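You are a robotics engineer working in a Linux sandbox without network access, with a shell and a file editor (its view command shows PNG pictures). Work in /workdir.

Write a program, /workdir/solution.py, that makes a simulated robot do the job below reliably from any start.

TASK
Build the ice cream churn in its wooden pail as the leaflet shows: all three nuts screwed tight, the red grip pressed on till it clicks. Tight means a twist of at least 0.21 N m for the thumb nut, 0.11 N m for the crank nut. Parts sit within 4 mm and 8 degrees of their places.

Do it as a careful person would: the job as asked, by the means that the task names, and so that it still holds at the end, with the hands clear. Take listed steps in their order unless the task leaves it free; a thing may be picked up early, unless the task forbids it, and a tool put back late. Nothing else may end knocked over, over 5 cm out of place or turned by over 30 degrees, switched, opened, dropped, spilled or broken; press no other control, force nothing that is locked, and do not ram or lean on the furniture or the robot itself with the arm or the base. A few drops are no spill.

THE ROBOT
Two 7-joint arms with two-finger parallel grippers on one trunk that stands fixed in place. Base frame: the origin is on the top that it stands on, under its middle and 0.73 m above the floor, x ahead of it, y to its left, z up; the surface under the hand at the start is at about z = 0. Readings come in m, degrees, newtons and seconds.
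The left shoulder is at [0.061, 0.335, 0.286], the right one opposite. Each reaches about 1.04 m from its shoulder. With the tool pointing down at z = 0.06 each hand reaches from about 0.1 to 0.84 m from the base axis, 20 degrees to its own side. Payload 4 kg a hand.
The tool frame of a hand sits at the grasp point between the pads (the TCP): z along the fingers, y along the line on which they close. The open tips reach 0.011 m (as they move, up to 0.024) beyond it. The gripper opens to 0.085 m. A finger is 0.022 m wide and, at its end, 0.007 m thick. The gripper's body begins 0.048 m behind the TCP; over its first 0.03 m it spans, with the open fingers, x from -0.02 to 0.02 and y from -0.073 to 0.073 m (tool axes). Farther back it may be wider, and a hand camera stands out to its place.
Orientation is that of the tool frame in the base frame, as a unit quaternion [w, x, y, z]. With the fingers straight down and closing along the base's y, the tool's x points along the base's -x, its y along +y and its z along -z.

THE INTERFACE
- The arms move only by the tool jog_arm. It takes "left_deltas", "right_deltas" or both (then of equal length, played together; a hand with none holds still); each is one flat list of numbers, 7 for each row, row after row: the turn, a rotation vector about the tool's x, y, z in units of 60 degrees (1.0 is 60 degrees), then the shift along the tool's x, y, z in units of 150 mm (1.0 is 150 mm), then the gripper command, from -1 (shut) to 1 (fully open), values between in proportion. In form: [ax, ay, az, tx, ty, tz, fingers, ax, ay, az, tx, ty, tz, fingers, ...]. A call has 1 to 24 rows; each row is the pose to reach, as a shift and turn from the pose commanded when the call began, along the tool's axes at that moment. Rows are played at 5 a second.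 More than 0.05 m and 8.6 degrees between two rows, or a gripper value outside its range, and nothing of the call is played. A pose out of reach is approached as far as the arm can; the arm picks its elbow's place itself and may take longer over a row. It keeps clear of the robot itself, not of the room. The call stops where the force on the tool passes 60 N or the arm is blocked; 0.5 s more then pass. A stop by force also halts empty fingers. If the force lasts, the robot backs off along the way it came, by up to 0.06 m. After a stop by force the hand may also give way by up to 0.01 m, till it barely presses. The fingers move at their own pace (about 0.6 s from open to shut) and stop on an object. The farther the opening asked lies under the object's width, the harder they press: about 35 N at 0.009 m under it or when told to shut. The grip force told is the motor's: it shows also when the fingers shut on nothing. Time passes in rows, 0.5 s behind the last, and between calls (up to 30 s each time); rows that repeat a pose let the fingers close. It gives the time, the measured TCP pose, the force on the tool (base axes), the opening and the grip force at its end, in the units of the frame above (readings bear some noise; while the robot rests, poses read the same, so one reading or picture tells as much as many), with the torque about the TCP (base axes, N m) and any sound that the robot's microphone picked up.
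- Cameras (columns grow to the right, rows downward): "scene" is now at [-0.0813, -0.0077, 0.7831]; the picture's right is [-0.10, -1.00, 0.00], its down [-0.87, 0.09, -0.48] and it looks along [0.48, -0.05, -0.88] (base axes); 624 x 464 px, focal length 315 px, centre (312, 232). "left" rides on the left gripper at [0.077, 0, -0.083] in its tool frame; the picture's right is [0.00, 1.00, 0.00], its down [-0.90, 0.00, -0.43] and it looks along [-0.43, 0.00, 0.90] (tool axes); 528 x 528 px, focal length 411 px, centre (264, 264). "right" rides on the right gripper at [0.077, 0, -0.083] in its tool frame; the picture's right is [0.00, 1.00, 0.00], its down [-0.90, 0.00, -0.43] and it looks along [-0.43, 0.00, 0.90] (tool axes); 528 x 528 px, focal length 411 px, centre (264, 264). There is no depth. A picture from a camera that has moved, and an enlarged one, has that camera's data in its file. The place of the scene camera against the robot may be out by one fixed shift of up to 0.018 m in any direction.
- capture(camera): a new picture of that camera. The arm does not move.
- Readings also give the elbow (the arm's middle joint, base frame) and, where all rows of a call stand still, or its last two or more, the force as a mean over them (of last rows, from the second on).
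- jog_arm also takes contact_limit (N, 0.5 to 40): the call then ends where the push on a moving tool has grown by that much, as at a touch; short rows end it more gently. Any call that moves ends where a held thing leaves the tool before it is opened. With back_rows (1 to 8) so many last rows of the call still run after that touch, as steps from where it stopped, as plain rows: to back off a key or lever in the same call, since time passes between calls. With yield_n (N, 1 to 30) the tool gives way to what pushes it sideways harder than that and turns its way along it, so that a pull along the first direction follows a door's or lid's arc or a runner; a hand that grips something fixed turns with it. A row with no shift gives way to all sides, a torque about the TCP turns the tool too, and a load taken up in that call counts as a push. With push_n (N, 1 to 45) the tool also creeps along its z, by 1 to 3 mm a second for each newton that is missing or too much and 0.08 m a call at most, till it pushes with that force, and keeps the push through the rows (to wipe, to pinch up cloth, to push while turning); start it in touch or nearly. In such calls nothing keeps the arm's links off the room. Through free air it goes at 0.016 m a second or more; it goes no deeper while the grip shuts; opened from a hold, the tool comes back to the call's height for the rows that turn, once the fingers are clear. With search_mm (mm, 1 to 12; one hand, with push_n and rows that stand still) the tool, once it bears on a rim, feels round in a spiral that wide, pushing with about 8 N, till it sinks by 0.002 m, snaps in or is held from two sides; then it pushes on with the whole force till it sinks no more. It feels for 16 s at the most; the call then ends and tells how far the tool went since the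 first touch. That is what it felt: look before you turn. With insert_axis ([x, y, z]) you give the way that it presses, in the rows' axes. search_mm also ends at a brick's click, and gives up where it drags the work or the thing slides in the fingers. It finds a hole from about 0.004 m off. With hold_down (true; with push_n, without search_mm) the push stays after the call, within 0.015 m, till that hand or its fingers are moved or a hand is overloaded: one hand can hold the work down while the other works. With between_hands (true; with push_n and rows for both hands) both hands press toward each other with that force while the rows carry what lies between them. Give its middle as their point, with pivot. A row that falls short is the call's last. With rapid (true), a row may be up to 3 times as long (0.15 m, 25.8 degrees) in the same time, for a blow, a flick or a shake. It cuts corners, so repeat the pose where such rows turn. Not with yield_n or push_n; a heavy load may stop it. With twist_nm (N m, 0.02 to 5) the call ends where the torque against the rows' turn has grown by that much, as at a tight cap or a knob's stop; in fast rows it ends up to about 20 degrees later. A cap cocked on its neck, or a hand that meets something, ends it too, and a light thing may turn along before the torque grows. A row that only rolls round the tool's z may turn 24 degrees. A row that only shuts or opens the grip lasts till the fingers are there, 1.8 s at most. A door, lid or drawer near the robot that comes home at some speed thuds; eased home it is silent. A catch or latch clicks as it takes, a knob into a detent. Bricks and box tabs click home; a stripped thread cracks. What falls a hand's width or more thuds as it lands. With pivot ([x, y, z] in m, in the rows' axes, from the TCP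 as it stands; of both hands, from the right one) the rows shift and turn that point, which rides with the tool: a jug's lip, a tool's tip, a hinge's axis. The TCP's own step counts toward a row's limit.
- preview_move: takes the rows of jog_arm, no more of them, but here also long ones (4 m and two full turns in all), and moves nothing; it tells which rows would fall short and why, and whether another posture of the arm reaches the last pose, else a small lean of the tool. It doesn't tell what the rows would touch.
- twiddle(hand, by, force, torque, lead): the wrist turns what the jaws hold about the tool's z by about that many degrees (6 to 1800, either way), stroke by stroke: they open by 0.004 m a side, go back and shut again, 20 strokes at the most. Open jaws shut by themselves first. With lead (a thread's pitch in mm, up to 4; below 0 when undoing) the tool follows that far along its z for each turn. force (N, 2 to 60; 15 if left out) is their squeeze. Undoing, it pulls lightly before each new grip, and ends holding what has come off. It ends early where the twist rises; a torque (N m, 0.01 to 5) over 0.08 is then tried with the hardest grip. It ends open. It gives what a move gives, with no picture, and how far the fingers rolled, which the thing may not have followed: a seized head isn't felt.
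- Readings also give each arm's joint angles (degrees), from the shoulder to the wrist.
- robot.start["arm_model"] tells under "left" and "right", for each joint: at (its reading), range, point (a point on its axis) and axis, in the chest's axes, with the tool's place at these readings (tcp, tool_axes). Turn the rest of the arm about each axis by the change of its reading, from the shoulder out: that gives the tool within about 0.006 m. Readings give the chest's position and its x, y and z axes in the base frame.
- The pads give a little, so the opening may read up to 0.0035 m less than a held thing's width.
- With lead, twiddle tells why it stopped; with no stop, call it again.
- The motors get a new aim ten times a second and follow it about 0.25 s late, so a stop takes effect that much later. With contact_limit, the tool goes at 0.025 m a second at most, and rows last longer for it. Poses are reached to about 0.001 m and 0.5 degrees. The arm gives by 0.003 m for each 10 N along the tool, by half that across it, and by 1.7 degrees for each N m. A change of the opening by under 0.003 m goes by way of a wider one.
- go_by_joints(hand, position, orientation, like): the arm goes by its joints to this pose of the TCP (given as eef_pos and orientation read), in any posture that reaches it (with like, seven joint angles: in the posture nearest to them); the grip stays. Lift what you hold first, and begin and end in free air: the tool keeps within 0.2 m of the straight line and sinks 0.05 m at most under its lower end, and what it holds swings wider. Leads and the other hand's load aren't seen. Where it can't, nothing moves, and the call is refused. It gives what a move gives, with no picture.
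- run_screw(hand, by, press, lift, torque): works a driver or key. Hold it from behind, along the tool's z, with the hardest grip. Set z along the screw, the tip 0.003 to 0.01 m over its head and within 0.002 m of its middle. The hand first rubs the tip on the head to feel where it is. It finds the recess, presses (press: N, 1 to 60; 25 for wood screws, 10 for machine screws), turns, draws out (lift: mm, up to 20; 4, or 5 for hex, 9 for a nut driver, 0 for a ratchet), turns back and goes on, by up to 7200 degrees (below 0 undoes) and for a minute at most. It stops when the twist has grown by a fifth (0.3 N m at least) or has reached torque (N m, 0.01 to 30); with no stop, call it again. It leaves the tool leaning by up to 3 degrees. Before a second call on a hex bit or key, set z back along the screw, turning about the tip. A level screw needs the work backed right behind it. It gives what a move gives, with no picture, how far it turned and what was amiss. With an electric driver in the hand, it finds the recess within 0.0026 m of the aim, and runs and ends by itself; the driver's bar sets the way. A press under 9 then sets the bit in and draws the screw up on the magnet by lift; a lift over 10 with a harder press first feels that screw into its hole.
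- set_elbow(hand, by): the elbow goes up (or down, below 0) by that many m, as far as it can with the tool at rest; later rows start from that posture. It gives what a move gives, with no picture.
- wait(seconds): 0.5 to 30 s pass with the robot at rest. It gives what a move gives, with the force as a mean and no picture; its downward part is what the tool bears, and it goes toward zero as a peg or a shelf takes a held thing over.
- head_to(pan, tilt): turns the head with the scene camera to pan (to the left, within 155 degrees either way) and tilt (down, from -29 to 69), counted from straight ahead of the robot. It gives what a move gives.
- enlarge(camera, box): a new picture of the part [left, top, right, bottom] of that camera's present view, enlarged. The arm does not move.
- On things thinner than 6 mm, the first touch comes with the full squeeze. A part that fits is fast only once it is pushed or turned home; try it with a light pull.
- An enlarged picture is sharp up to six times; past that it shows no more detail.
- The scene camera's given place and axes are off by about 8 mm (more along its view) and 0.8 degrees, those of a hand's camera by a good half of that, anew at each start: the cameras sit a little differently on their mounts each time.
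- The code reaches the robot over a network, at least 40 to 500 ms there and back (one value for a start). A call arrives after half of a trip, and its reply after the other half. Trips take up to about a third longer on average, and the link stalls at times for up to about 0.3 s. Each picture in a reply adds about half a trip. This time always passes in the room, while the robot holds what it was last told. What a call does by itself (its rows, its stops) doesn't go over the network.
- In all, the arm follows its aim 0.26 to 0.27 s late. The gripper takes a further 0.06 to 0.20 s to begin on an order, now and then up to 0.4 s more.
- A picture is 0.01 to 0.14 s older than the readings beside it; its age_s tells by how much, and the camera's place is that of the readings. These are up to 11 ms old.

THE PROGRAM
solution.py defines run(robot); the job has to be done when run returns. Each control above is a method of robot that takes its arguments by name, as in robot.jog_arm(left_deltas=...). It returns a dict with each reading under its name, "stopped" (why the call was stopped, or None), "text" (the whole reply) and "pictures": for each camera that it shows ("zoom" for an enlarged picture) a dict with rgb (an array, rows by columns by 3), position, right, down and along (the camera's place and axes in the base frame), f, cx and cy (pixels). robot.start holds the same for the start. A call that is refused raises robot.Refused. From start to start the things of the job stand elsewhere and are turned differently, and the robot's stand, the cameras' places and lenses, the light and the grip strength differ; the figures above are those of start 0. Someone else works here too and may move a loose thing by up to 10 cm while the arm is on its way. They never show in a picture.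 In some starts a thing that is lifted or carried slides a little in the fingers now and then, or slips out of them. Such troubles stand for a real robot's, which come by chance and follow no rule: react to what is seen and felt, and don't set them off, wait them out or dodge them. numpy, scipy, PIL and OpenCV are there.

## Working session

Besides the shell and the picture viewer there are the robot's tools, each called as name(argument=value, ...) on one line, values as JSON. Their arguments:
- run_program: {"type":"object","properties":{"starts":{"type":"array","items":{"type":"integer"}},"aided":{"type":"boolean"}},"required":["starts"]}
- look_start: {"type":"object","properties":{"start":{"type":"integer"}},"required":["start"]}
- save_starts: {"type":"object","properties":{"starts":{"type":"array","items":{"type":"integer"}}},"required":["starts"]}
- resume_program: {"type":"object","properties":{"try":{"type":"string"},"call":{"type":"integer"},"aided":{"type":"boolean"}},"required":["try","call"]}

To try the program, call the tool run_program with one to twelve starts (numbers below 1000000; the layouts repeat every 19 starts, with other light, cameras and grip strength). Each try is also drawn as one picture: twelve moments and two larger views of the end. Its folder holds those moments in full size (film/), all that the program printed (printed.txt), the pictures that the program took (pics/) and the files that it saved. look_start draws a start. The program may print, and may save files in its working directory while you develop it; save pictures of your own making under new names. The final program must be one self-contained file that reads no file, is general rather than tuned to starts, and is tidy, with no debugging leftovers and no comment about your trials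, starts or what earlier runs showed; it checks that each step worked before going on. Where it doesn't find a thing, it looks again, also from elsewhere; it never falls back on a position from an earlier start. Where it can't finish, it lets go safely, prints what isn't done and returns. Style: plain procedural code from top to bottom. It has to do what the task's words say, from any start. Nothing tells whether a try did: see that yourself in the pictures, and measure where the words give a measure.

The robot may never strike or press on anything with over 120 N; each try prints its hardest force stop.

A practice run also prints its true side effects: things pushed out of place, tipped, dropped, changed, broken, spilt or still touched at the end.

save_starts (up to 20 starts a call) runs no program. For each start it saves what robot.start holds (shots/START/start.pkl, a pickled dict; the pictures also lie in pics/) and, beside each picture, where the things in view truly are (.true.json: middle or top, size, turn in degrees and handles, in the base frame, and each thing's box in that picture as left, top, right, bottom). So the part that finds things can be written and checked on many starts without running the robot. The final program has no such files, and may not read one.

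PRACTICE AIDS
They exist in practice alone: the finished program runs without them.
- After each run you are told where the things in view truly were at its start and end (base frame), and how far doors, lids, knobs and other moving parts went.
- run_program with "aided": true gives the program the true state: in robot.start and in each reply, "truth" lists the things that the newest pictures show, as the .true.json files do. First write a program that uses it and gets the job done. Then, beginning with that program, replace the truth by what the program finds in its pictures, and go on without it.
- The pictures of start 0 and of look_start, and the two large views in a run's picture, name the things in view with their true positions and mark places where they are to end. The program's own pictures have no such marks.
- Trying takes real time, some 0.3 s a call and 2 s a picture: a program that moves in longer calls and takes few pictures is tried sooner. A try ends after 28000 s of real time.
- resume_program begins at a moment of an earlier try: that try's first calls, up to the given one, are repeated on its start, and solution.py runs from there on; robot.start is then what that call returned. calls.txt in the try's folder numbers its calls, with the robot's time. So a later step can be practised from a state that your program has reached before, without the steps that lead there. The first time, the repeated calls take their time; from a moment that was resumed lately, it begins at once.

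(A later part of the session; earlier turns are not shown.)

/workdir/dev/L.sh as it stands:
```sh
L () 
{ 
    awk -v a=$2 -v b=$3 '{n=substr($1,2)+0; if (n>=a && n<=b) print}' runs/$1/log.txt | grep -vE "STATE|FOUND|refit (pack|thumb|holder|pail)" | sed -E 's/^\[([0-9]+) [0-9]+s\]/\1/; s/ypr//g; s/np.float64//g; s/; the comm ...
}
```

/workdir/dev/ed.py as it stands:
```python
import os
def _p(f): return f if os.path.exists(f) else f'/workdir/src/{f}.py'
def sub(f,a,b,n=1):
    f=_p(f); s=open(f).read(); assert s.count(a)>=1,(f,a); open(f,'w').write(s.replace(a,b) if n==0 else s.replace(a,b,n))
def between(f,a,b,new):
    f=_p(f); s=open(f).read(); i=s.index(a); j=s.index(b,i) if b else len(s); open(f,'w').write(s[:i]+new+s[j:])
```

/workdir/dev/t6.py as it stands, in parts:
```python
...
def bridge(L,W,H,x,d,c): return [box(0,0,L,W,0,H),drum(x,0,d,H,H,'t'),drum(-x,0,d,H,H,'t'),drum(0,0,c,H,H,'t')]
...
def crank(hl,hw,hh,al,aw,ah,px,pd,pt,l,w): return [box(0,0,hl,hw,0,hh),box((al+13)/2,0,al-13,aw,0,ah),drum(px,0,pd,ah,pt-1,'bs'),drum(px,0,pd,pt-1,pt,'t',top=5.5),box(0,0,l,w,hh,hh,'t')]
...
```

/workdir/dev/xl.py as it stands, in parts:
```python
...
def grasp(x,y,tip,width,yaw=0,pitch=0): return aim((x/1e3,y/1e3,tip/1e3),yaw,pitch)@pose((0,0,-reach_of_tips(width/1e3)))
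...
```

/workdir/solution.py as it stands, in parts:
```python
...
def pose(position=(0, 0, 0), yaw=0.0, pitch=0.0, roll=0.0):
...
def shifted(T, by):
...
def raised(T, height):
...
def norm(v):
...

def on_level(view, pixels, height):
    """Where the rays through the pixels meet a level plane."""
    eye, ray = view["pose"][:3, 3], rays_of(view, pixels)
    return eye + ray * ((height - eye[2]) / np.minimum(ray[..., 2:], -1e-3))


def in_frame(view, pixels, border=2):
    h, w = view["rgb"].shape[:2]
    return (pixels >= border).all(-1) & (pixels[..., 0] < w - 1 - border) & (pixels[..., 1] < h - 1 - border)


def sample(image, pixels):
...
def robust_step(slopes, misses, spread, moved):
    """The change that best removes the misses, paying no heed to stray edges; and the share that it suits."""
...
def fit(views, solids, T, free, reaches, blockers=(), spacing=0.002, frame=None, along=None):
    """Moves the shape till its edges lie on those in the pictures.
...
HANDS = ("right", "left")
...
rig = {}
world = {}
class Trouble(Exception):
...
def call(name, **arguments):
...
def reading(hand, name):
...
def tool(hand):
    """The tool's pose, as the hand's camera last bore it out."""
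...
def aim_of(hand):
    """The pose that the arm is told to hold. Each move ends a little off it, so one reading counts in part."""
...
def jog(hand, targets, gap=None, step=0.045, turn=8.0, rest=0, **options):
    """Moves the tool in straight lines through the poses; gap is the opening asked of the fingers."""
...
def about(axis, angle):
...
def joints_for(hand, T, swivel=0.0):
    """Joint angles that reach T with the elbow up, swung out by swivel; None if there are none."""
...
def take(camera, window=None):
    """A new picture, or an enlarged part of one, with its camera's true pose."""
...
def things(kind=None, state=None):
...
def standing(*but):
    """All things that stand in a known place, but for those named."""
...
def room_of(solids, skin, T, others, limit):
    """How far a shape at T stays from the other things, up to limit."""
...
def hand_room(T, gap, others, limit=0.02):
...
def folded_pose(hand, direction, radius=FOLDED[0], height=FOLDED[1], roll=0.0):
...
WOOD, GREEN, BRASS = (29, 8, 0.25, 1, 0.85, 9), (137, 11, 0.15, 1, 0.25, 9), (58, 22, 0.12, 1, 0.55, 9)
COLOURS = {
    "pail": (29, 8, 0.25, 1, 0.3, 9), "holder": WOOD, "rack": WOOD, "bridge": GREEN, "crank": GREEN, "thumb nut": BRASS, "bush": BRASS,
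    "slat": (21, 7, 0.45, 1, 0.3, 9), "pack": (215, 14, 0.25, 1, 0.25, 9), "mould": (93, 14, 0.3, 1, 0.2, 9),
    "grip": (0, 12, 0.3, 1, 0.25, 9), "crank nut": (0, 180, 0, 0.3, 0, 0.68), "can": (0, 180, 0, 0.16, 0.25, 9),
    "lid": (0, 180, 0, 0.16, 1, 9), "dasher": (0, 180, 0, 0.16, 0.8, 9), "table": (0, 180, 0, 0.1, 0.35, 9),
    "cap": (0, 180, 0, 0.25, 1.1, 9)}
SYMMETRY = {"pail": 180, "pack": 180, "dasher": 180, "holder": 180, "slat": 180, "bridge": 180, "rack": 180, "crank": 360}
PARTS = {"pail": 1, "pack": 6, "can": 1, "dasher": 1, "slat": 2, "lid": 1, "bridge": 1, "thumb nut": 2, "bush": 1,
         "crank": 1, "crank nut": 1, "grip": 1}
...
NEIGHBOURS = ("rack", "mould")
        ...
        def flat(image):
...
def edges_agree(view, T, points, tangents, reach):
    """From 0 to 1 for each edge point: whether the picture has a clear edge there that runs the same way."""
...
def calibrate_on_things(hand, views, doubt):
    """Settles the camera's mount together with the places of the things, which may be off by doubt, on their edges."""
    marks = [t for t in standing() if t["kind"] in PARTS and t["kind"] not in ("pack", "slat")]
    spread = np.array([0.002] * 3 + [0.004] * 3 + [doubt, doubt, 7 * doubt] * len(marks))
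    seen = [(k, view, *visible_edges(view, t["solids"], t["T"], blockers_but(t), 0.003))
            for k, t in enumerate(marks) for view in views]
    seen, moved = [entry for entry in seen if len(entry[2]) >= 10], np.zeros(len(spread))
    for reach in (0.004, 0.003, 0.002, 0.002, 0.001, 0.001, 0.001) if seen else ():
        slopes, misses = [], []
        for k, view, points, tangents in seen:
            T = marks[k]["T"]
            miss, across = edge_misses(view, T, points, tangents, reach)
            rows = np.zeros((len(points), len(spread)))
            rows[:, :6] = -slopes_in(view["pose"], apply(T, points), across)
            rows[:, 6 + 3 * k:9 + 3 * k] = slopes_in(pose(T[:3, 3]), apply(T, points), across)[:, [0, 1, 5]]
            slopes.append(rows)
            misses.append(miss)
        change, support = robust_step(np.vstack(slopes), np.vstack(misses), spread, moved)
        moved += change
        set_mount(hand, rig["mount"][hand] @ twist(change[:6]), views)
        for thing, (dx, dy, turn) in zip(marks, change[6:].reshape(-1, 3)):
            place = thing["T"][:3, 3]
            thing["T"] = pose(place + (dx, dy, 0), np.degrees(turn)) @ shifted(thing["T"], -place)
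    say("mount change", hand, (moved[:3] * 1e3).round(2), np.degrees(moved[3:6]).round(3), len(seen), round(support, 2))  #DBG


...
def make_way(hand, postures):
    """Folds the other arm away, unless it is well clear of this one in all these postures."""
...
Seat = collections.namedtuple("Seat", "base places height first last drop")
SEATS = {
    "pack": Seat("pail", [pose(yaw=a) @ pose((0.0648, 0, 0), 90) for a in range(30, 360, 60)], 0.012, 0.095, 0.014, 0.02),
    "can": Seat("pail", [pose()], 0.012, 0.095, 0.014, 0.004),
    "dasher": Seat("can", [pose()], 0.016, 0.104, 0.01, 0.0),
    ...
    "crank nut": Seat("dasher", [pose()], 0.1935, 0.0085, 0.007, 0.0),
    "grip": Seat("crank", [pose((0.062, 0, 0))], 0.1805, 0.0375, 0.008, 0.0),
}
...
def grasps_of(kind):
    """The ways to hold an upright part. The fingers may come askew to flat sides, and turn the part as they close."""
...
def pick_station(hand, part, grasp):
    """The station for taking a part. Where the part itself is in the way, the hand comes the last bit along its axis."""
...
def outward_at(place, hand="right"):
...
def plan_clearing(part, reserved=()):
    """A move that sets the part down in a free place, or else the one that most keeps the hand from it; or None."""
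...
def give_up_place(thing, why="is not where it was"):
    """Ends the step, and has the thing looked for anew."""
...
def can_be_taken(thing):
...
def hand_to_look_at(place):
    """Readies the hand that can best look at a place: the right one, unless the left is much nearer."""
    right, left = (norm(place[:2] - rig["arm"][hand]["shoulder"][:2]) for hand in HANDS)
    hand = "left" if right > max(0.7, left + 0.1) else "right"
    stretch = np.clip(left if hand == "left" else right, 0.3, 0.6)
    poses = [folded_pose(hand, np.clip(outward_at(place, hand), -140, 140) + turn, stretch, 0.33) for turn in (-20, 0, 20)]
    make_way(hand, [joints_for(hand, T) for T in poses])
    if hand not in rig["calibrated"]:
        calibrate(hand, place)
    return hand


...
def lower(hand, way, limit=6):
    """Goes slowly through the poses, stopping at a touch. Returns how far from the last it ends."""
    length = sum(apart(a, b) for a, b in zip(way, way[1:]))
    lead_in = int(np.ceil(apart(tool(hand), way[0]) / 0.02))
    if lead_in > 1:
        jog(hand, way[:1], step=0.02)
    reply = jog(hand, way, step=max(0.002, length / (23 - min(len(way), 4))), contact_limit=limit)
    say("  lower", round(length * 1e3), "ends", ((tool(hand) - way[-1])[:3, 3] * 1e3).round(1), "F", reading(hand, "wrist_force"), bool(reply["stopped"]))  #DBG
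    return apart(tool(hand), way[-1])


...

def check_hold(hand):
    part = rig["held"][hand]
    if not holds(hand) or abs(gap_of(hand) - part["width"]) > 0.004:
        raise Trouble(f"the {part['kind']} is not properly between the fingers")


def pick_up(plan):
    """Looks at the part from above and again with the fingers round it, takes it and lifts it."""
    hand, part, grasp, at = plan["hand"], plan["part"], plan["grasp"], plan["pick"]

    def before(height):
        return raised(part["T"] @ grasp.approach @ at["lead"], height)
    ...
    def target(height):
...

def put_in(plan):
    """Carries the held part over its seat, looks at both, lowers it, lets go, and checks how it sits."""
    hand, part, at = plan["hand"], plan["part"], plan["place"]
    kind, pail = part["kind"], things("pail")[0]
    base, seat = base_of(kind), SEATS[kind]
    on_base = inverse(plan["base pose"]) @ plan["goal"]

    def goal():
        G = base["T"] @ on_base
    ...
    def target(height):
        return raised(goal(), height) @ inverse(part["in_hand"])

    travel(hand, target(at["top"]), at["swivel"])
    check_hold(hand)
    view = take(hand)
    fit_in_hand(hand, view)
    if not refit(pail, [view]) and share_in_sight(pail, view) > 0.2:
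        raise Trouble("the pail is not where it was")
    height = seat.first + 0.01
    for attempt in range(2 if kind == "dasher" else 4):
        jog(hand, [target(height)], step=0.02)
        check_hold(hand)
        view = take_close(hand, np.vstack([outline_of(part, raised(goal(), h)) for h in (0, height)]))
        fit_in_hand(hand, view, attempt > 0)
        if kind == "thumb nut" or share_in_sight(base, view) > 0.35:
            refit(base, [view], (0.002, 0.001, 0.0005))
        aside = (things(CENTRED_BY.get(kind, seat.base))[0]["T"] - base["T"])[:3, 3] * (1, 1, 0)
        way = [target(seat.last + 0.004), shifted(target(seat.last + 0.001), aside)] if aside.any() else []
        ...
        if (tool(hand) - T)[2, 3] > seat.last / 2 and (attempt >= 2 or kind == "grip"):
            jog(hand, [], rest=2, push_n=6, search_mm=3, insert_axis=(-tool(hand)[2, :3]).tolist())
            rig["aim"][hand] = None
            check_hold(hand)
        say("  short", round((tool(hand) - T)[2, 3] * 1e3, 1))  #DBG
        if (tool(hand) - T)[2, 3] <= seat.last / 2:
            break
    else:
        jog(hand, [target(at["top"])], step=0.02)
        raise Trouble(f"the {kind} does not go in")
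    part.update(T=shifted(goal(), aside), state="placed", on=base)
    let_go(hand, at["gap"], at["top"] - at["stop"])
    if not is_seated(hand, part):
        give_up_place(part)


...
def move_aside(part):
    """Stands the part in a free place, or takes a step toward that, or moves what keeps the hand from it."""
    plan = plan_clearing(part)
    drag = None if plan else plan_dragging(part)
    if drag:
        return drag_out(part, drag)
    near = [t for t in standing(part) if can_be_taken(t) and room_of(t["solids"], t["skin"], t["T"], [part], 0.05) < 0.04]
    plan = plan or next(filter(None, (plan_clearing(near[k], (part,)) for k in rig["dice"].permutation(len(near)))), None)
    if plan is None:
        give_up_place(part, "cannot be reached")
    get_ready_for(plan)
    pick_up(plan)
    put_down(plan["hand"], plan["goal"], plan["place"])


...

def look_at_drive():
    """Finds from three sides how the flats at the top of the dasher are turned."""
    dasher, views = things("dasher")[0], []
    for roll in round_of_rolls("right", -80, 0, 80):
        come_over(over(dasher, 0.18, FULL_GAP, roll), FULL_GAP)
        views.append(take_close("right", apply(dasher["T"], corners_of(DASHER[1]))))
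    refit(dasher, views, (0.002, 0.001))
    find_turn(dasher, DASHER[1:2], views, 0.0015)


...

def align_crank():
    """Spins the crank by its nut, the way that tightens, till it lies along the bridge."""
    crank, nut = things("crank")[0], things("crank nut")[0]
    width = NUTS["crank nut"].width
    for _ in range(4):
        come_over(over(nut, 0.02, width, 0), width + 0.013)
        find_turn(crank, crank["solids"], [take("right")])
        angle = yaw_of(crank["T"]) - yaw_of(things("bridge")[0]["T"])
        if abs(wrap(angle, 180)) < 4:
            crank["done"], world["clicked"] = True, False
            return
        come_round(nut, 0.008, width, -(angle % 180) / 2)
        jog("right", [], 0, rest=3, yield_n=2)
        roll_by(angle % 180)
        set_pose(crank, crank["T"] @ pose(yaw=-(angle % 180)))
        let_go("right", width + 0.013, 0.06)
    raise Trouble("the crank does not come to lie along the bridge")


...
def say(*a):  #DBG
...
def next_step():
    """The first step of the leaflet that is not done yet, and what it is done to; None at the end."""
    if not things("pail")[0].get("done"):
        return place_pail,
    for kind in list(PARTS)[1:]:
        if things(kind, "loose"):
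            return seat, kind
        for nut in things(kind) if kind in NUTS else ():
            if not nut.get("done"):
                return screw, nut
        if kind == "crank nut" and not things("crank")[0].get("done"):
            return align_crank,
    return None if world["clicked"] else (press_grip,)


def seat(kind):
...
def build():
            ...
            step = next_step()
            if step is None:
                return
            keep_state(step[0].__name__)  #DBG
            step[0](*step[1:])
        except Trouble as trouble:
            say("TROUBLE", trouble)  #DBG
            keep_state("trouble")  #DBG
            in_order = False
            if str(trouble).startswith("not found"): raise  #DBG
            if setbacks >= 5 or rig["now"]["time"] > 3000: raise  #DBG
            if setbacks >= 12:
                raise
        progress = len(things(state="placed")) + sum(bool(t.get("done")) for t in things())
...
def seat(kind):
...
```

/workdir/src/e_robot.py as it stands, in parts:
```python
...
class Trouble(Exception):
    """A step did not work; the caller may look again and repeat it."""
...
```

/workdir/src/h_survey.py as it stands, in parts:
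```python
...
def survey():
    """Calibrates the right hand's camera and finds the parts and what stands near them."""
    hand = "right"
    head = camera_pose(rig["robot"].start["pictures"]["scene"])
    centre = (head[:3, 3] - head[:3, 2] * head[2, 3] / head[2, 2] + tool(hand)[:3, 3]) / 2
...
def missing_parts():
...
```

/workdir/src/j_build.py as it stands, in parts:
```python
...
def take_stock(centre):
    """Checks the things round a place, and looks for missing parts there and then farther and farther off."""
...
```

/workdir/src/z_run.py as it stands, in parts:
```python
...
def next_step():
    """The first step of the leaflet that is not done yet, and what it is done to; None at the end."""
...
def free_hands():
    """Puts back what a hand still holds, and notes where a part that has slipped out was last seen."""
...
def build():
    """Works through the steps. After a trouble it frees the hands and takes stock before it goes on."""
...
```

```bash
cd /workdir; . dev/L.sh; L 044_start118 0 2000 170 | grep -E "TRIAL|PLAN grip|NO PLAN|TROUBLE|SLID"
```

```text
640 PLAN grip right 0.0 at [ 462.9 -321.9 0. ] [0. 0. 0.] grasp [ 0. -0. 45.] [180. -0. 0.] to [248. -46.9 180.5] [52.4 0. 0. ] (48, 80, 0, 0, 0.0) (32, 57, 0, 0, 0.0)
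651 TRIAL (0, 0) crank moved [-0. -0.3 0.1] [-0.1 0. 0. ] 0.96
652 TRIAL lowered [ 1.6 -1.1 11.7] turn 0.3 F [ 0.5 0.3 -0.7] None
655 TRIAL (1.5, 0) crank moved [ 0.1 -0.1 0.1] [-0.1 0. 0. ] 1.0
656 TRIAL lowered [ 1.3 0.2 12.2] turn 0.4 F [ 0.3 0.6 -0.2] None
659 TRIAL (-1.5, 0) crank moved [0.4 0.1 0. ] [0. 0. 0.] 1.0
660 TRIAL lowered [-0.8 0.3 31.2] turn 0.1 F [ 0.2 -0.5 3.2] None
661 TRIAL pushed [-0.2 0.4 30.3] turn 0.4 F [ 1.4 -0.4 3.9] None
662 TRIAL pushed [-0.3 0.5 30.3] turn 0.3 F [ 1.5 -0.2 3.7] None
663 TRIAL pushed [ 0. 0.7 30. ] turn 0.3 F [ 1.4 -0.9 4.9] None
664 TRIAL pushed [ 0.1 0.3 30. ] turn 0.3 F [1.9 0.2 2.7] None
667 SLID
667 TRIAL (0, 1.5) crank moved [-0.3 -0.4 0.1] [1.7 0. 0. ] 0.99
668 TRIAL lowered [ 0.9 1.7 31.8] turn 0.2 F [0.1 0.3 2. ] None
669 TRIAL pushed [ 0.9 2. 31.5] turn 0.3 F [0.3 0.9 3.6] None
670 TRIAL pushed [ 0.9 1.8 31.4] turn 0.3 F [ 0.7 -0.3 3.9] None
671 TRIAL pushed [ 0.9 1.2 31.5] turn 0.3 F [0.2 0.2 2.5] None
672 TRIAL pushed [ 0.8 1.4 31.5] turn 0.3 F [-0.4 -0.4 2.9] None
675 TRIAL (0, -1.5) crank moved [ 0.1 -0. 0.1] [-0.4 0. 0. ] 0.97
676 TRIAL lowered [ 1.6 -1.3 28.3] turn 0.3 F [-0.2 -0.5 0.2] None
677 TRIAL pushed [ 0.8 -1.5 24.1] turn 0.3 F [ 0. 0.7 -0.3] None
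678 TRIAL pushed [ 1.3 -1.3 19.5] turn 0.4 F [0.6 0.2 1.5] None
679 TRIAL pushed [ 1.4 -1.5 18. ] turn 0.3 F [ 1.8 -0.4 2.8] None
680 TRIAL pushed [ 1.7 -1.4 16.7] turn 0.3 F [ 1.5 -0.2 3. ] None
683 SLID
683 TRIAL (3, 0) crank moved [ 0.1 -0. 0. ] [-1.1 0. 0. ] 0.94
684 TRIAL lowered [ 2.2 -0.6 11.6] turn 0.5 F [0. 0.3 1.7] None
687 TRIAL (-3, 0) crank moved [ 0.1 0.1 -0. ] [-1.3 0. 0. ] 0.91
688 TRIAL lowered [-2.7 -0.3 31.7] turn 0.3 F [ 0.9 -0.2 1.1] None
689 TRIAL pushed [-2.8 0.1 31.5] turn 0.3 F [1.1 0.5 3.3] None
690 TRIAL pushed [-3. -0. 31.6] turn 0.3 F [-0.5 -0.1 3.2] None
691 TRIAL pushed [-3. 0.2 31.6] turn 0.3 F [-0.6 -0. 3.3] None
692 TRIAL pushed [-3. 0.1 31.6] turn 0.3 F [-0.4 -0.4 3.1] None
695 TRIAL (0, 3) crank moved [-0. 0.1 0.1] [0.2 0. 0. ] 0.91
696 TRIAL lowered [ 1.2 3.1 31.3] turn 0.3 F [-0.1 0.1 1.7] None
697 TRIAL pushed [ 1.2 3.3 30.9] turn 0.3 F [-0.2 0.2 5. ] None
698 TRIAL pushed [ 1.2 2.6 31. ] turn 0.3 F [0.2 0.1 2.7] None
699 TRIAL pushed [ 1.2 2.4 30.9] turn 0.3 F [0. 0.3 2.8] None
700 TRIAL pushed [ 1. 2.7 30.9] turn 0.4 F [ 1.3 -0.9 3.3] None
703 TRIAL (4.5, 0) crank moved [-0.2 0. 0.1] [0.9 0. 0. ] 0.97
704 TRIAL lowered [ 4.7 0.9 13.2] turn 0.5 F [0.1 0.4 5.1] None
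715 PLAN grip right 4.2 at [ 463.4 -321.7 0. ] [0. 0. 0.] grasp [ -8.5 -14.7 38. ] [ 60. -45. 0.] to [248.3 -47.4 180.5] [112.3 0. 0. ] (48, 80, 0, 0, 0.0) (32, 57, 0, 0,
726 TRIAL (0, 0) crank moved [ 0.1 -0.2 -0.1] [-0.3 0. 0. ] 0.88
727 TRIAL lowered [ 0.3 0.2 31.4] turn 0.2 F [-1.1 -0.1 0.9] None
728 TRIAL pushed [ 0.4 0.2 31. ] turn 0.3 F [ 0.8 -0.9 4.8] None
729 TRIAL pushed [-0. 0.3 30.9] turn 0.3 F [ 0.3 -0.5 5.6] None
730 TRIAL pushed [ 0.2 0.3 30.9] turn 0.3 F [-0.3 0.3 5.3] None
731 TRIAL pushed [ 0.3 0.4 30.9] turn 0.3 F [0.7 0.4 2.2] None
734 TRIAL (1.5, 0) crank moved [ 0.3 0.1 -0.1] [-0. 0. 0.] 0.94
735 TRIAL lowered [ 2.2 0.7 22.5] turn 0.2 F [ 0.6 -0.4 2.4] None
736 TRIAL pushed [ 1.8 0.9 22.3] turn 0.4 F [1.4 0.2 2.7] None
737 TRIAL pushed [ 1.5 0.1 21.6] turn 0.2 F [0.6 0.4 2.2] None
738 TRIAL pushed [ 2. 0.2 20.8] turn 0.3 F [0.6 0.2 4.4] None
739 TRIAL pushed [ 2. 0.2 20.6] turn 0.3 F [1.4 0.2 4.2] None
742 TRIAL (-1.5, 0) crank moved [ 0.3 -0.2 -0.1] [-0. 0. 0.] 0.96
743 TRIAL lowered [-1.5 -0.4 29. ] turn 0.3 F [-0.7 0.2 -0.8] None
744 TRIAL pushed [-0.5 -0.7 25.3] turn 0.3 F [-0.2 0.4 0.8] None
745 TRIAL pushed [-0.5 -0.6 24.5] turn 0.2 F [1.9 0.1 2.6] None
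746 TRIAL pushed [ 0. -0.5 23.2] turn 0.2 F [ 1.2 -1. 3.5] None
747 TRIAL pushed [ 0.1 -0.4 22.9] turn 0.4 F [1.1 0.9 2.8] None
750 TRIAL (0, 1.5) crank moved [ 0.3 -0. -0.2] [-1.5 0. 0. ] 0.84
751 TRIAL lowered [ 0. 1.6 23.3] turn 0.4 F [-0.6 -0. 1.9] None
752 TRIAL pushed [ 0.1 1.8 22.8] turn 0.3 F [ 2.8 -0.6 4. ] None
753 TRIAL pushed [ 0.3 2. 22.5] turn 0.4 F [0.8 0.2 4.7] None
754 TRIAL pushed [ 0.2 2.2 22.4] turn 0.4 F [1.8 0.4 3.8] None
755 TRIAL pushed [ 0.2 2.2 22.2] turn 0.4 F [0.5 0.3 2.7] None
758 TRIAL (0, -1.5) crank moved [-0.1 -0.1 0.1] [0.8 0. 0. ] 0.97
759 TRIAL lowered [ 0.6 -1.6 23. ] turn 0.7 F [-0.6 0.4 1.9] None
760 TRIAL pushed [ 0.8 -1.7 22.7] turn 0.7 F [-0.3 0. 2.9] None
761 TRIAL pushed [ 0.8 -1.4 22.2] turn 0.5 F [1. 0.2 3.5] None
762 TRIAL pushed [ 0.9 -1.5 22. ] turn 0.7 F [-0.1 -0.1 4.2] None
763 TRIAL pushed [ 0.8 -1.3 21.8] turn 0.7 F [ 0.5 -1.1 4.1] None
766 TRIAL (3, 0) crank moved [ 0.2 -0.2 -0.1] [-1.6 0. 0. ] 0.91
767 TRIAL lowered [ 2.7 -0.5 22.1] turn 0.2 F [-2. -0.3 -0.4] None
768 TRIAL pushed [ 2.9 -0.1 20.8] turn 0.2 F [1. 0. 1.9] None
769 TRIAL pushed [ 2.8 -0.2 20.1] turn 0.2 F [0.1 0.2 3.5] None
770 TRIAL pushed [ 2.8 0. 19.6] turn 0.4 F [ 2.3 -0.8 3.8] None
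771 TRIAL pushed [ 2.9 -0.3 19.4] turn 0.3 F [0.2 1.2 3.7] None
774 TRIAL (-3, 0) crank moved [ 0.2 0.2 -0.1] [0.1 0. 0. ] 0.83
775 TRIAL lowered [-3.2 -0.9 31. ] turn 0.2 F [-0.7 0.7 0.8] None
776 TRIAL pushed [-2.7 -0.6 30.5] turn 0.3 F [ 0.3 -0.1 5.2] None
777 TRIAL pushed [-2.4 -0.3 30.3] turn 0.3 F [0. 0.3 4.2] None
778 TRIAL pushed [-2.9 -0.1 30.1] turn 0.3 F [0.3 0.1 2.7] None
779 TRIAL pushed [-2.4 0.1 30. ] turn 0.3 F [0.6 0.2 3. ] None
782 TRIAL (0, 3) crank moved [ 0.3 0.2 -0.1] [-1.7 0. 0. ] 0.96
783 TRIAL lowered [ 0.1 3.2 23.3] turn 0.4 F [ 0.2 -0.2 1.6] None
784 TRIAL pushed [ 0.6 3.1 22.7] turn 0.5 F [-0.4 -0.5 4.7] None
785 TRIAL pushed [ 0.6 3.1 22.4] turn 0.5 F [ 0.4 -0.6 3.6] None
786 TRIAL pushed [ 0.6 3. 22.2] turn 0.5 F [-0. -0.6 3.7] None
787 TRIAL pushed [ 0.5 3.1 22.1] turn 0.5 F [ 0.3 -0.4 3.5] None
```

```bash
cd /workdir
cat > /tmp/e.py <<'E'
exec(open('/workdir/dev/ed.py').read())
sub('i_plan','0.1805, 0.0375, 0.008, 0.0)','0.1805, 0.0375, 0.032, 0.0)')
sub('j_build','''def put_in(plan):''','''def dab_round(hand, T, rim, enough):
    """Lifts the held part off the rim and lowers it again at places round T, till it is less than enough over T."""
    for (radius, first), angle in itertools.product(((0.0015, 0), (0.003, 30)), range(0, 360, 60)):
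        if (tool(hand) - T)[2, 3] > enough:
            P = shifted(T, radius * about("z", first + angle)[:, 0])
            lower(hand, [raised(aim_of(hand), 0.002), raised(P, rim + 0.003), P], 4)


def put_in(plan):''')
between('j_build','''        check_hold(hand)
        if (tool(hand) - T)[2, 3] > seat.last / 2 and''','''    else:
        jog(hand, [target(at["top"])], step=0.02)''','''        check_hold(hand)
        if kind == "grip":
            dab_round(hand, T, seat.last, enough)
        elif (tool(hand) - T)[2, 3] > enough and attempt >= 2:
            jog(hand, [], rest=2, push_n=6, search_mm=3, insert_axis=(-tool(hand)[2, :3]).tolist())
            rig["aim"][hand] = None
        check_hold(hand)
        say("  short", round((tool(hand) - T)[2, 3] * 1e3, 1))  #DBG
        if (tool(hand) - T)[2, 3] <= enough:
            break
''')
sub('j_build','''    height = seat.first + 0.01
''','''    height, enough = seat.first + 0.01, max(seat.last / 2, seat.last - 0.007)
''')
sub('j_build','''def align_crank():
    """Spins the crank by its nut, the way that tightens, till it lies along the bridge."""''','''def align_crank(part):
    """Spins the crank by its nut, the way that tightens, till it lies along the bridge. That finishes the part."""''')
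sub('j_build','''            crank["done"], world["clicked"] = True, False
''','''            part["done"] = True
''')
sub('z_run','''            return align_crank,
    return None if world["clicked"] else (press_grip,)
''','''            return align_crank, things("crank")[0]
    if not world["clicked"]:
        return press_grip,
    return None if things("grip")[0].get("done") else (align_crank, things("grip")[0])
''')
sub('z_run','''        look_at_drive()
''','''        look_at_drive()
    world["clicked"] = False
''')
E
python3 /tmp/e.py; python3 dev/build.py final; cat > /tmp/u.py <<'E'
import ast,collections,re
s=open('/workdir/solution.py').read(); t=ast.parse(s)
names=collections.Counter(n.id for n in ast.walk(t) if isinstance(n,ast.Name) and isinstance(n.ctx,ast.Load))
import builtins
top=[]
for n in t.body:
    if isinstance(n,(ast.FunctionDef,ast.ClassDef)): top.append(n.name)
    elif isinstance(n,ast.Assign): top+=[x.id for tg in n.targets for x in ast.walk(tg) if isinstance(x,ast.Name)]
    elif isinstance(n,(ast.Import,ast.ImportFrom)): top+=[a.asname or a.name for a in n.names]
print('unused',[n for n in top if not names[n] and n!='run']); print('dups',[n for n,c in collections.Counter(top).items() if c>1])
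stored={n.id for n in ast.walk(t) if isinstance(n,ast.Name) and not isinstance(n.ctx,ast.Load)}|{a.arg for n in ast.walk(t) if isinstance(n,ast.arguments) for a in n.args+n.kwonlyargs+[x for x in (n.vararg,n.kwarg) if x]}|{n.name for n in ast.walk(t) if isinstance(n,(ast.FunctionDef,ast.ExceptHandler))}
print('undefined',[n for n in names if n not in stored and n not in top and not hasattr(builtins,n)])
for f in ast.walk(t):
    if isinstance(f,ast.FunctionDef):
        st={n.id for n in ast.walk(f) if isinstance(n,ast.Name) and isinstance(n.ctx,ast.Store)}|{a.arg for a in f.args.args}
        ld={n.id for n in ast.walk(f) if isinstance(n,ast.Name) and isinstance(n.ctx,ast.Load)}
        if st-ld-{'_'}: print('unused local',f.name,st-ld-{'_'})
L=s.split('\n'); print('long',[(i+1,len(l)) for i,l in enumerate(L) if len(l)>120]); print(len(L),'lines'); print('blank runs',[m.start() for m in re.finditer(r'\n{4,}',s)].__len__())
E
cp /tmp/u.py dev/lint.py; python3 dev/lint.py; cat dev/build.py
```

```text
2597 lines
unused ['on_level']
dups []
undefined []
unused local calibrate_on_things {'support'}
unused local lower {'reply'}
long [(624, 123), (812, 122), (839, 135), (844, 122), (945, 126), (981, 126), (1005, 122), (1050, 123), (1483, 122), (1601, 124), (1620, 121), (1720, 125), (1782, 128), (1795, 123), (1828, 131), (1853, 128), (1982, 123), (2132, 129), (2181, 125), (2265, 122), (2297, 129), (2312, 122), (2313, 122), (2431, 121)]
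2597 lines
blank runs 0
"""build.py [extra.py] : debug build (extra replaces z_run); build.py final : stripped build"""
import sys,glob
arg=sys.argv[1] if len(sys.argv)>1 else None
fs=sorted(glob.glob('/workdir/src/*.py'))
txt=''.join(open(f).read() for f in fs)
if arg=='final':
    txt='\n'.join(l for l in txt.split('\n') if not l.rstrip().endswith('#DBG')).rstrip()+'\n'
elif arg: txt+='\n\n'+open(arg).read()
open('/workdir/solution.py','w').write(txt)
compile(txt,'solution.py','exec'); print(len(txt.split('\n')),'lines')
```

```bash
cd /workdir; awk 'length>120 {print NR": "$0}' solution.py; cat src/y_debug.py | cut -c1-170; grep -n "#DBG" src/*.py | grep -v "say(\|y_debug" | cut -c1-150
```

```text
624:     rings = [dict(s, z1=z, show="t") for s in whole if s["kind"] == "drum" for z in np.arange(s["z0"], s["z1"], 0.012)[1:]]
812:             reply = call("go_by_joints", hand=hand, position=T[:3, 3].tolist(), orientation=[w, x, y, z], like=b.tolist())
839:     "pail": (29, 8, 0.25, 1, 0.3, 9), "holder": WOOD, "rack": WOOD, "bridge": GREEN, "crank": GREEN, "thumb nut": BRASS, "bush": BRASS,
844: SYMMETRY = {"pail": 180, "pack": 180, "dasher": 180, "holder": 180, "slat": 180, "bridge": 180, "rack": 180, "crank": 360}
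945:         return sum(flat.take(places + step, axis=0, mode="clip") @ weight for step, weight in zip(steps, np.float32(weights)))
981:     across, along = (norm(sample(image, at + way) - sample(image, at - way)) for way in (normals, normals[:, ::-1] * (1, -1)))
1005:     return np.concatenate([[0]] + [edges_agree(view, T, *edges, 0.0015) for view, *edges in seen if len(edges[0])]).mean()
1050:         least = (0.62, 0.2, 0.3, 0.4, 0.3) if kind in NEIGHBOURS else (0.77, 0.6 if kind == "lid" else 0.33, 0.9, 0.5, 0.5)
1483:     "pack": Seat("pail", [pose(yaw=a) @ pose((0.0648, 0, 0), 90) for a in range(30, 360, 60)], 0.012, 0.095, 0.014, 0.02),
1601:     stop = next((h for h in np.arange(0, drop + 1e-6, 0.001) if hand_room(raised(T, h), gap, others, 0.004) >= least), None)
1620:     """The station for taking a part. Where the part itself is in the way, the hand comes the last bit along its axis."""
1720:     for way, length, turn in itertools.product(range(0, 360, 20), (0.02, 0.04), (-22, -11, 0, 11, 22)) if now < 0.04 else ():
1782:         goals = [(S @ rest, cost) for S, cost in spots if room_of(part["solids"], part["skin"], S @ rest, others, 0.02) > 0.015]
1795:     """Short slides, as lists of poses, away from what stands round the part; first those after which it can be gripped."""
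1828:                if min(hand_room(raised(T, h), gap, [part]) for h in (0.008, 0.02, 0.05)) > 0 and hand_room(T, gap, others) > 0.003]
1853:     ways = (pick_station(hand, part, grasp) for hand in HANDS for grasp in sorted(grasps_of(part["kind"]), key=lambda g: g.cost)
1982:     poses = [folded_pose(hand, np.clip(outward_at(place, hand), -140, 140) + turn, stretch, 0.33) for turn in (-20, 0, 20)]
2132:         T, support = fit([view], part["solids"], T, (0.002, 0.0001, 0.002, 0, 0.08, 0), (0.006, 0.003, 0.0015), (), 0.002, frame)
2181:     """Poses that dip two of the dasher's four feet into the can and then the other two; at T they are level with its rim."""
2265:     ends = ((part["T"] @ grasp.approach @ plan["pick"]["lead"], plan["pick"]), (plan["goal"] @ grasp.hold, plan["place"]))
2297:     if lower(hand, [raised(T, top), raised(T, 0.015)]) < 0.003 and lower(hand, [raised(T, 0.015), raised(T, -0.005)], 3) < 0.012:
2312:     near = [t for t in standing(part) if can_be_taken(t) and room_of(t["solids"], t["skin"], t["T"], [part], 0.05) < 0.04]
2313:     plan = plan or next(filter(None, (plan_clearing(near[k], (part,)) for k in rig["dice"].permutation(len(near)))), None)
2431:     """Grips the nut, turns it till the twist has grown by torque, and lets go. Returns the angle at which it stopped."""
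import pickle, time, warnings; warnings.simplefilter("ignore")  #DBG
TEST = {}  #DBG
np.set_printoptions(precision=4, suppress=True, linewidth=200)  #DBG
def say(*a):  #DBG
    with open('log.txt', 'a') as f: print(f"[{rig.get('n', 0)} {rig['now']['time']:.0f}s]", *a, file=f)  #DBG
def show(T): return f"{(T[:3,3]*1e3).round(1)} ypr {Rotation.from_matrix(T[:3,:3]).as_euler('ZYX',degrees=True).round(1)}"  #DBG
def trace(name, arguments, reply):  #DBG
    rig['n'] = rig.get('n', 0) + 1  #DBG
    extra = [l for l in reply['text'].split('\n') if not l.startswith(('left_', 'right_', 'chest', 'head pan', 'time:', 'taken', 'left joints', 'right joints', 'stops so 
    if extra or reply['stopped']: say('   <', name, {k: v for k, v in arguments.items() if 'deltas' not in k and k not in ('like', 'orientation', 'position')}, ' | '.join
    if 'truth' in reply: TEST['truth'] = reply['truth']  #DBG
def keep_view(view):  #DBG
    view['n'] = rig['n']  #DBG
    with open(f"v{rig['n']:04d}.pkl", 'wb') as f: pickle.dump(dict(view, cache={}, rgb=cv2.imencode('.jpg', view['rgb'], [1, 97])[1] if TEST.get('jpg', 1) else view['rgb'
def keep_state(tag=''):  #DBG
    light = lambda v: dict(v, open=None, cache={}, rgb=cv2.imencode('.jpg', v['rgb'], [1, 97])[1])  #DBG
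    with open("survey.pkl" if tag == 'survey' else f"s{rig['n']:04d}.pkl", 'wb') as f: pickle.dump(({k: v for k, v in rig.items() if k not in ('robot', 'shapes', 'lens')}
    say('STATE', tag)  #DBG
src/e_robot.py:27:    trace(name, arguments, reply)  #DBG
src/e_robot.py:200:    keep_view(view)  #DBG
src/g_search.py:167:    TEST['turns'] = np.c_[yaws, scores]  #DBG
src/g_search.py:218:        TEST.setdefault('props', []).append((kind, T, _, support, colour, seen, table))  #DBG
src/g_search.py:327:    TEST.setdefault('props', []).append((round(score, 2), fitting.__name__, show(T), round(support, 2), round(colour, 2), round(se
src/h_survey.py:245:    keep_state("survey")  #DBG
src/z_run.py:48:    in_order &= not any(rig["held"].values())  #DBG
src/z_run.py:59:            keep_state(step[0].__name__)  #DBG
src/z_run.py:63:            keep_state("trouble")  #DBG
src/z_run.py:65:            if str(trouble).startswith("not found"): raise  #DBG
src/z_run.py:66:            if setbacks >= 5 or rig["now"]["time"] > 3000: raise  #DBG
src/z_run.py:71:        if setbacks >= 9: raise Trouble("no progress")  #DBG
```

```bash
cd /workdir; cat > /tmp/e.py <<'E'
exec(open('/workdir/dev/ed.py').read())
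between('d_fit','def on_level(','def in_frame','')
sub('f_move','''    rings = [dict(s, z1=z, show="t") for s in whole if s["kind"] == "drum" for z in np.arange(s["z0"], s["z1"], 0.012)[1:]]
''','''    rings = [dict(s, z1=z, show="t") for s in whole if s["kind"] == "drum"
             for z in np.arange(s["z0"], s["z1"], 0.012)[1:]]
''')
sub('f_move','''            reply = call("go_by_joints", hand=hand, position=T[:3, 3].tolist(), orientation=[w, x, y, z], like=b.tolist())
''','''            reply = call("go_by_joints", hand=hand, position=T[:3, 3].tolist(), orientation=[w, x, y, z],
                         like=b.tolist())
''')
between('g_search','COLOURS = {','PARTS = {','''COLOURS = {
    "pail": (29, 8, 0.25, 1, 0.3, 9), "holder": WOOD, "rack": WOOD, "bridge": GREEN, "crank": GREEN,
    "thumb nut": BRASS, "bush": BRASS, "slat": (21, 7, 0.45, 1, 0.3, 9), "pack": (215, 14, 0.25, 1, 0.25, 9),
    "mould": (93, 14, 0.3, 1, 0.2, 9), "grip": (0, 12, 0.3, 1, 0.25, 9), "crank nut": (0, 180, 0, 0.3, 0, 0.68),
    "can": (0, 180, 0, 0.16, 0.25, 9), "lid": (0, 180, 0, 0.16, 1, 9), "dasher": (0, 180, 0, 0.16, 0.8, 9),
    "table": (0, 180, 0, 0.1, 0.35, 9), "cap": (0, 180, 0, 0.25, 1.1, 9)}
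SYMMETRY = dict(pail=180, pack=180, dasher=180, holder=180, slat=180, bridge=180, rack=180, crank=360)
''')
sub('g_search','''        return sum(flat.take(places + step, axis=0, mode="clip") @ weight for step, weight in zip(steps, np.float32(weights)))
''','''        return sum(flat.take(places + step, axis=0, mode="clip") @ weight
                   for step, weight in zip(steps, np.float32(weights)))
''')
sub('g_search','''    across, along = (norm(sample(image, at + way) - sample(image, at - way)) for way in (normals, normals[:, ::-1] * (1, -1)))
''','''    across, along = (norm(sample(image, at + way) - sample(image, at - way))
                     for way in (normals, normals[:, ::-1] * (1, -1)))
''')
sub('g_search','''    return np.concatenate([[0]] + [edges_agree(view, T, *edges, 0.0015) for view, *edges in seen if len(edges[0])]).mean()
''','''    hits = [edges_agree(view, T, points, tangents, 0.0015) for view, points, tangents in seen if len(points)]
    return np.concatenate([[0]] + hits).mean()
''')
sub('g_search','''        least = (0.62, 0.2, 0.3, 0.4, 0.3) if kind in NEIGHBOURS else (0.77, 0.6 if kind == "lid" else 0.33, 0.9, 0.5, 0.5)
''','''        least = (0.77, 0.6 if kind == "lid" else 0.33, 0.9, 0.5, 0.5)
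        if kind in NEIGHBOURS:
            least = (0.62, 0.2, 0.3, 0.4, 0.3)
''')
sub('i_plan','''SEATS = {
    "pack": Seat("pail", [pose(yaw=a) @ pose((0.0648, 0, 0), 90) for a in range(30, 360, 60)], 0.012, 0.095, 0.014, 0.02),
''','''PACK_RING = [pose(yaw=yaw) @ pose((0.0648, 0, 0), 90) for yaw in range(30, 360, 60)]
SEATS = {
    "pack": Seat("pail", PACK_RING, 0.012, 0.095, 0.014, 0.02),
''')
sub('i_plan','''    stop = next((h for h in np.arange(0, drop + 1e-6, 0.001) if hand_room(raised(T, h), gap, others, 0.004) >= least), None)
''','''    stops = np.arange(0, drop + 1e-6, 0.001)
    stop = next((h for h in stops if hand_room(raised(T, h), gap, others, 0.004) >= least), None)
''')
sub('i_plan','''"""The station for taking a part. Where the part itself is in the way, the hand comes the last bit along its axis."""''','''"""The station for taking a part. Where the part is in the way, the hand comes the last bit along its axis."""''')
sub('i_plan','''    for way, length, turn in itertools.product(range(0, 360, 20), (0.02, 0.04), (-22, -11, 0, 11, 22)) if now < 0.04 else ():
''','''    if now >= 0.04:
        return None
    for way, length, turn in itertools.product(range(0, 360, 20), (0.02, 0.04), (-22, -11, 0, 11, 22)):
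''')
sub('i_plan','''        goals = [(S @ rest, cost) for S, cost in spots if room_of(part["solids"], part["skin"], S @ rest, others, 0.02) > 0.015]
''','''        goals = [(S @ rest, cost) for S, cost in spots
                 if room_of(part["solids"], part["skin"], S @ rest, others, 0.02) > 0.015]
''')
sub('i_plan','''"""Short slides, as lists of poses, away from what stands round the part; first those after which it can be gripped."""''','''"""Short slides, as lists of poses, away from what stands round the part; first those that let it be gripped."""''')
sub('i_plan','''for h in (0.008, 0.02, 0.05)) > 0 and hand_room(T, gap, others) > 0.003]''','''for h in (0.008, 0.02, 0.05)) > 0
               and hand_room(T, gap, others) > 0.003]''')
sub('i_plan','''    ways = (pick_station(hand, part, grasp) for hand in HANDS for grasp in sorted(grasps_of(part["kind"]), key=lambda g: g.cost)
''','''    grasps = sorted(grasps_of(part["kind"]), key=lambda grasp: grasp.cost)
    ways = (pick_station(hand, part, grasp) for hand in HANDS for grasp in grasps
''')
sub('j_build','''    stretch = np.clip(left if hand == "left" else right, 0.3, 0.6)
    poses = [folded_pose(hand, np.clip(outward_at(place, hand), -140, 140) + turn, stretch, 0.33) for turn in (-20, 0, 20)]
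    make_way(hand, [joints_for(hand, T) for T in poses])
''','''    stretch, direction = np.clip(left if hand == "left" else right, 0.3, 0.6), np.clip(outward_at(place, hand), -140, 140)
    make_way(hand, [joints_for(hand, folded_pose(hand, direction + turn, stretch, 0.33)) for turn in (-20, 0, 20)])
'''.replace('''    stretch, direction = np.clip(left if hand == "left" else right, 0.3, 0.6), np.clip(outward_at(place, hand), -140, 140)
''','''    stretch = np.clip(left if hand == "left" else right, 0.3, 0.6)
    direction = np.clip(outward_at(place, hand), -140, 140)
'''))
sub('j_build','''        T, support = fit([view], part["solids"], T, (0.002, 0.0001, 0.002, 0, 0.08, 0), (0.006, 0.003, 0.0015), (), 0.002, frame)
''','''        free, reaches = (0.002, 0.0001, 0.002, 0, 0.08, 0), (0.006, 0.003, 0.0015)
        T, support = fit([view], part["solids"], T, free, reaches, (), 0.002, frame)
''')
sub('j_build','''"""Poses that dip two of the dasher's four feet into the can and then the other two; at T they are level with its rim."""''','''"""Poses that dip two of the dasher's feet into the can, then the other two; at T they are level with its rim."""''')
sub('j_build','''    ends = ((part["T"] @ grasp.approach @ plan["pick"]["lead"], plan["pick"]), (plan["goal"] @ grasp.hold, plan["place"]))
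''','''    ends = ((part["T"] @ grasp.approach @ plan["pick"]["lead"], plan["pick"]),
            (plan["goal"] @ grasp.hold, plan["place"]))
''')
sub('j_build','''    if lower(hand, [raised(T, top), raised(T, 0.015)]) < 0.003 and lower(hand, [raised(T, 0.015), raised(T, -0.005)], 3) < 0.012:
''','''    above = raised(T, 0.015)
    if lower(hand, [raised(T, top), above]) < 0.003 and lower(hand, [above, raised(T, -0.005)], 3) < 0.012:
''')
between('j_build','''    near = [t for t in standing(part) if can_be_taken(t) and room_of''','''    if plan is None:
        give_up_place(part, "cannot''','''    near = [t for t in standing(part)
            if can_be_taken(t) and room_of(t["solids"], t["skin"], t["T"], [part], 0.05) < 0.04]
    for k in rig["dice"].permutation(len(near)):
        plan = plan or plan_clearing(near[k], (part,))
''')
sub('j_build','''"""Grips the nut, turns it till the twist has grown by torque, and lets go. Returns the angle at which it stopped."""''','''"""Grips the nut, turns it till the twist has grown by torque, and lets go. Returns the angle of that stop."""''')
sub('j_build','''    reply = jog(hand, way, step=max(0.002, length / (23 - min(len(way), 4))), contact_limit=limit)
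''','''    jog(hand, way, step=max(0.002, length / (23 - min(len(way), 4))), contact_limit=limit)
''')
sub('j_build',''', "F", reading(hand, "wrist_force"), bool(reply["stopped"]))  #DBG''',''', "F", reading(hand, "wrist_force"))  #DBG''')
sub('h_survey','''        change, support = robust_step(np.vstack(slopes), np.vstack(misses), spread, moved)
''','''        change = robust_step(np.vstack(slopes), np.vstack(misses), spread, moved)[0]
''')
sub('h_survey',', len(seen), round(support, 2))  #DBG',', len(seen))  #DBG')
sub('z_run','''            if str(trouble).startswith("not found"): raise  #DBG
            if setbacks >= 5 or rig["now"]["time"] > 3000: raise  #DBG
''','''            if setbacks >= 7 or rig["now"]["time"] > 3300: raise  #DBG
''')
sub('z_run','''            in_order = False
''','''            print(f"Looking again: {trouble}.")
            in_order = False
''')
E
python3 /tmp/e.py; python3 dev/build.py final; python3 dev/lint.py; sed -n '/^def build/,$p' solution.py
```

```text
2611 lines
unused []
dups []
undefined []
long []
2611 lines
blank runs 0
def build():
    """Works through the steps. After a trouble it frees the hands and takes stock before it goes on."""
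    in_order, best, setbacks = not missing_parts(), 0, 0
    while True:
        try:
            if not in_order:
                free_hands()
                take_stock(world.get("last seen", things("pail")[0]["T"][:3, 3]) * (1, 1, 0))
                world.pop("last seen", None)
                in_order = True
            step = next_step()
            if step is None:
                return
            step[0](*step[1:])
        except Trouble as trouble:
            print(f"Looking again: {trouble}.")
            in_order = False
            if setbacks >= 12:
                raise
        progress = len(things(state="placed")) + sum(bool(t.get("done")) for t in things())
        best, setbacks = max(best, progress), 0 if progress > best else setbacks + 1
        if setbacks > 20:
            raise Trouble("the work does not get on")


def left_to_do():
    steps = [f"{kind} not in place" for kind in PARTS if len(things(kind, "placed")) < PARTS[kind]]
    steps += [f"{kind} not tight" for kind in NUTS if sum(bool(t.get("done")) for t in things(kind)) < PARTS[kind]]
    return steps + ([] if world["clicked"] else ["grip not pressed on"])


def clear_hands():
    """Sets down what the hands hold and takes them up, away from the work."""
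    try:
        free_hands()
        for hand in HANDS:
            rise(hand, 0.36 - tool(hand)[2, 3])
    except Trouble as trouble:
        print("The hands are not clear:", trouble)


def run(robot):
    connect(robot)
    try:
        survey()
        build()
        print("The churn is built.")
    except Trouble as trouble:
        print(f"Not finished ({trouble}):", ", ".join(left_to_do()))
    clear_hands()
```

```bash
cd /workdir; cat > /tmp/e.py <<'E'
exec(open('/workdir/dev/ed.py').read())
between('z_run','def build():','            step = next_step()','''def build():
    """Works through the steps. After a trouble it frees the hands and takes stock before it goes on."""
    in_order, best, setbacks = True, 0, 0
    in_order &= not any(rig["held"].values())  #DBG
    while True:
        try:
            if not world["views"]:
                survey()
            if missing_parts() or not in_order:
                free_hands()
                take_stock(world.get("last seen", things("pail")[0]["T"][:3, 3]) * (1, 1, 0))
                world.pop("last seen", None)
                in_order = True
''')
sub('z_run','''        except Trouble as trouble:
            say("TROUBLE", trouble)  #DBG
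''','''        except (Trouble, LookupError, ValueError) as trouble:
            say("TROUBLE", trouble, "" if isinstance(trouble, Trouble) else "CRASH " + __import__("traceback").format_exc())  #DBG
''')
sub('z_run','''            if setbacks >= 12:
                raise
''','''            if setbacks >= 12:
                raise Trouble(trouble)
''')
sub('z_run','''        survey()
        build()
''','''        build()
''')
sub('z_run','''    return steps + ([] if world["clicked"] else ["grip not pressed on"])
''','''    steps += [] if world["clicked"] else ["grip not pressed on"]
    return steps or ["crank not along the bridge"]
''')
sub('h_survey','''    hand = "right"
    head = camera_pose''','''    hand, world["things"] = "right", []
    head = camera_pose''')
E
python3 /tmp/e.py; python3 dev/build.py final; python3 dev/lint.py; python3 dev/build.py; rm -rf runs/02[0-9]_* ; df -h /workdir | tail -1
```

```text
2613 lines
unused []
dups []
undefined []
long []
2613 lines
blank runs 0
2665 lines
/dev/vda        252G  5.3G   76G   7% /
```

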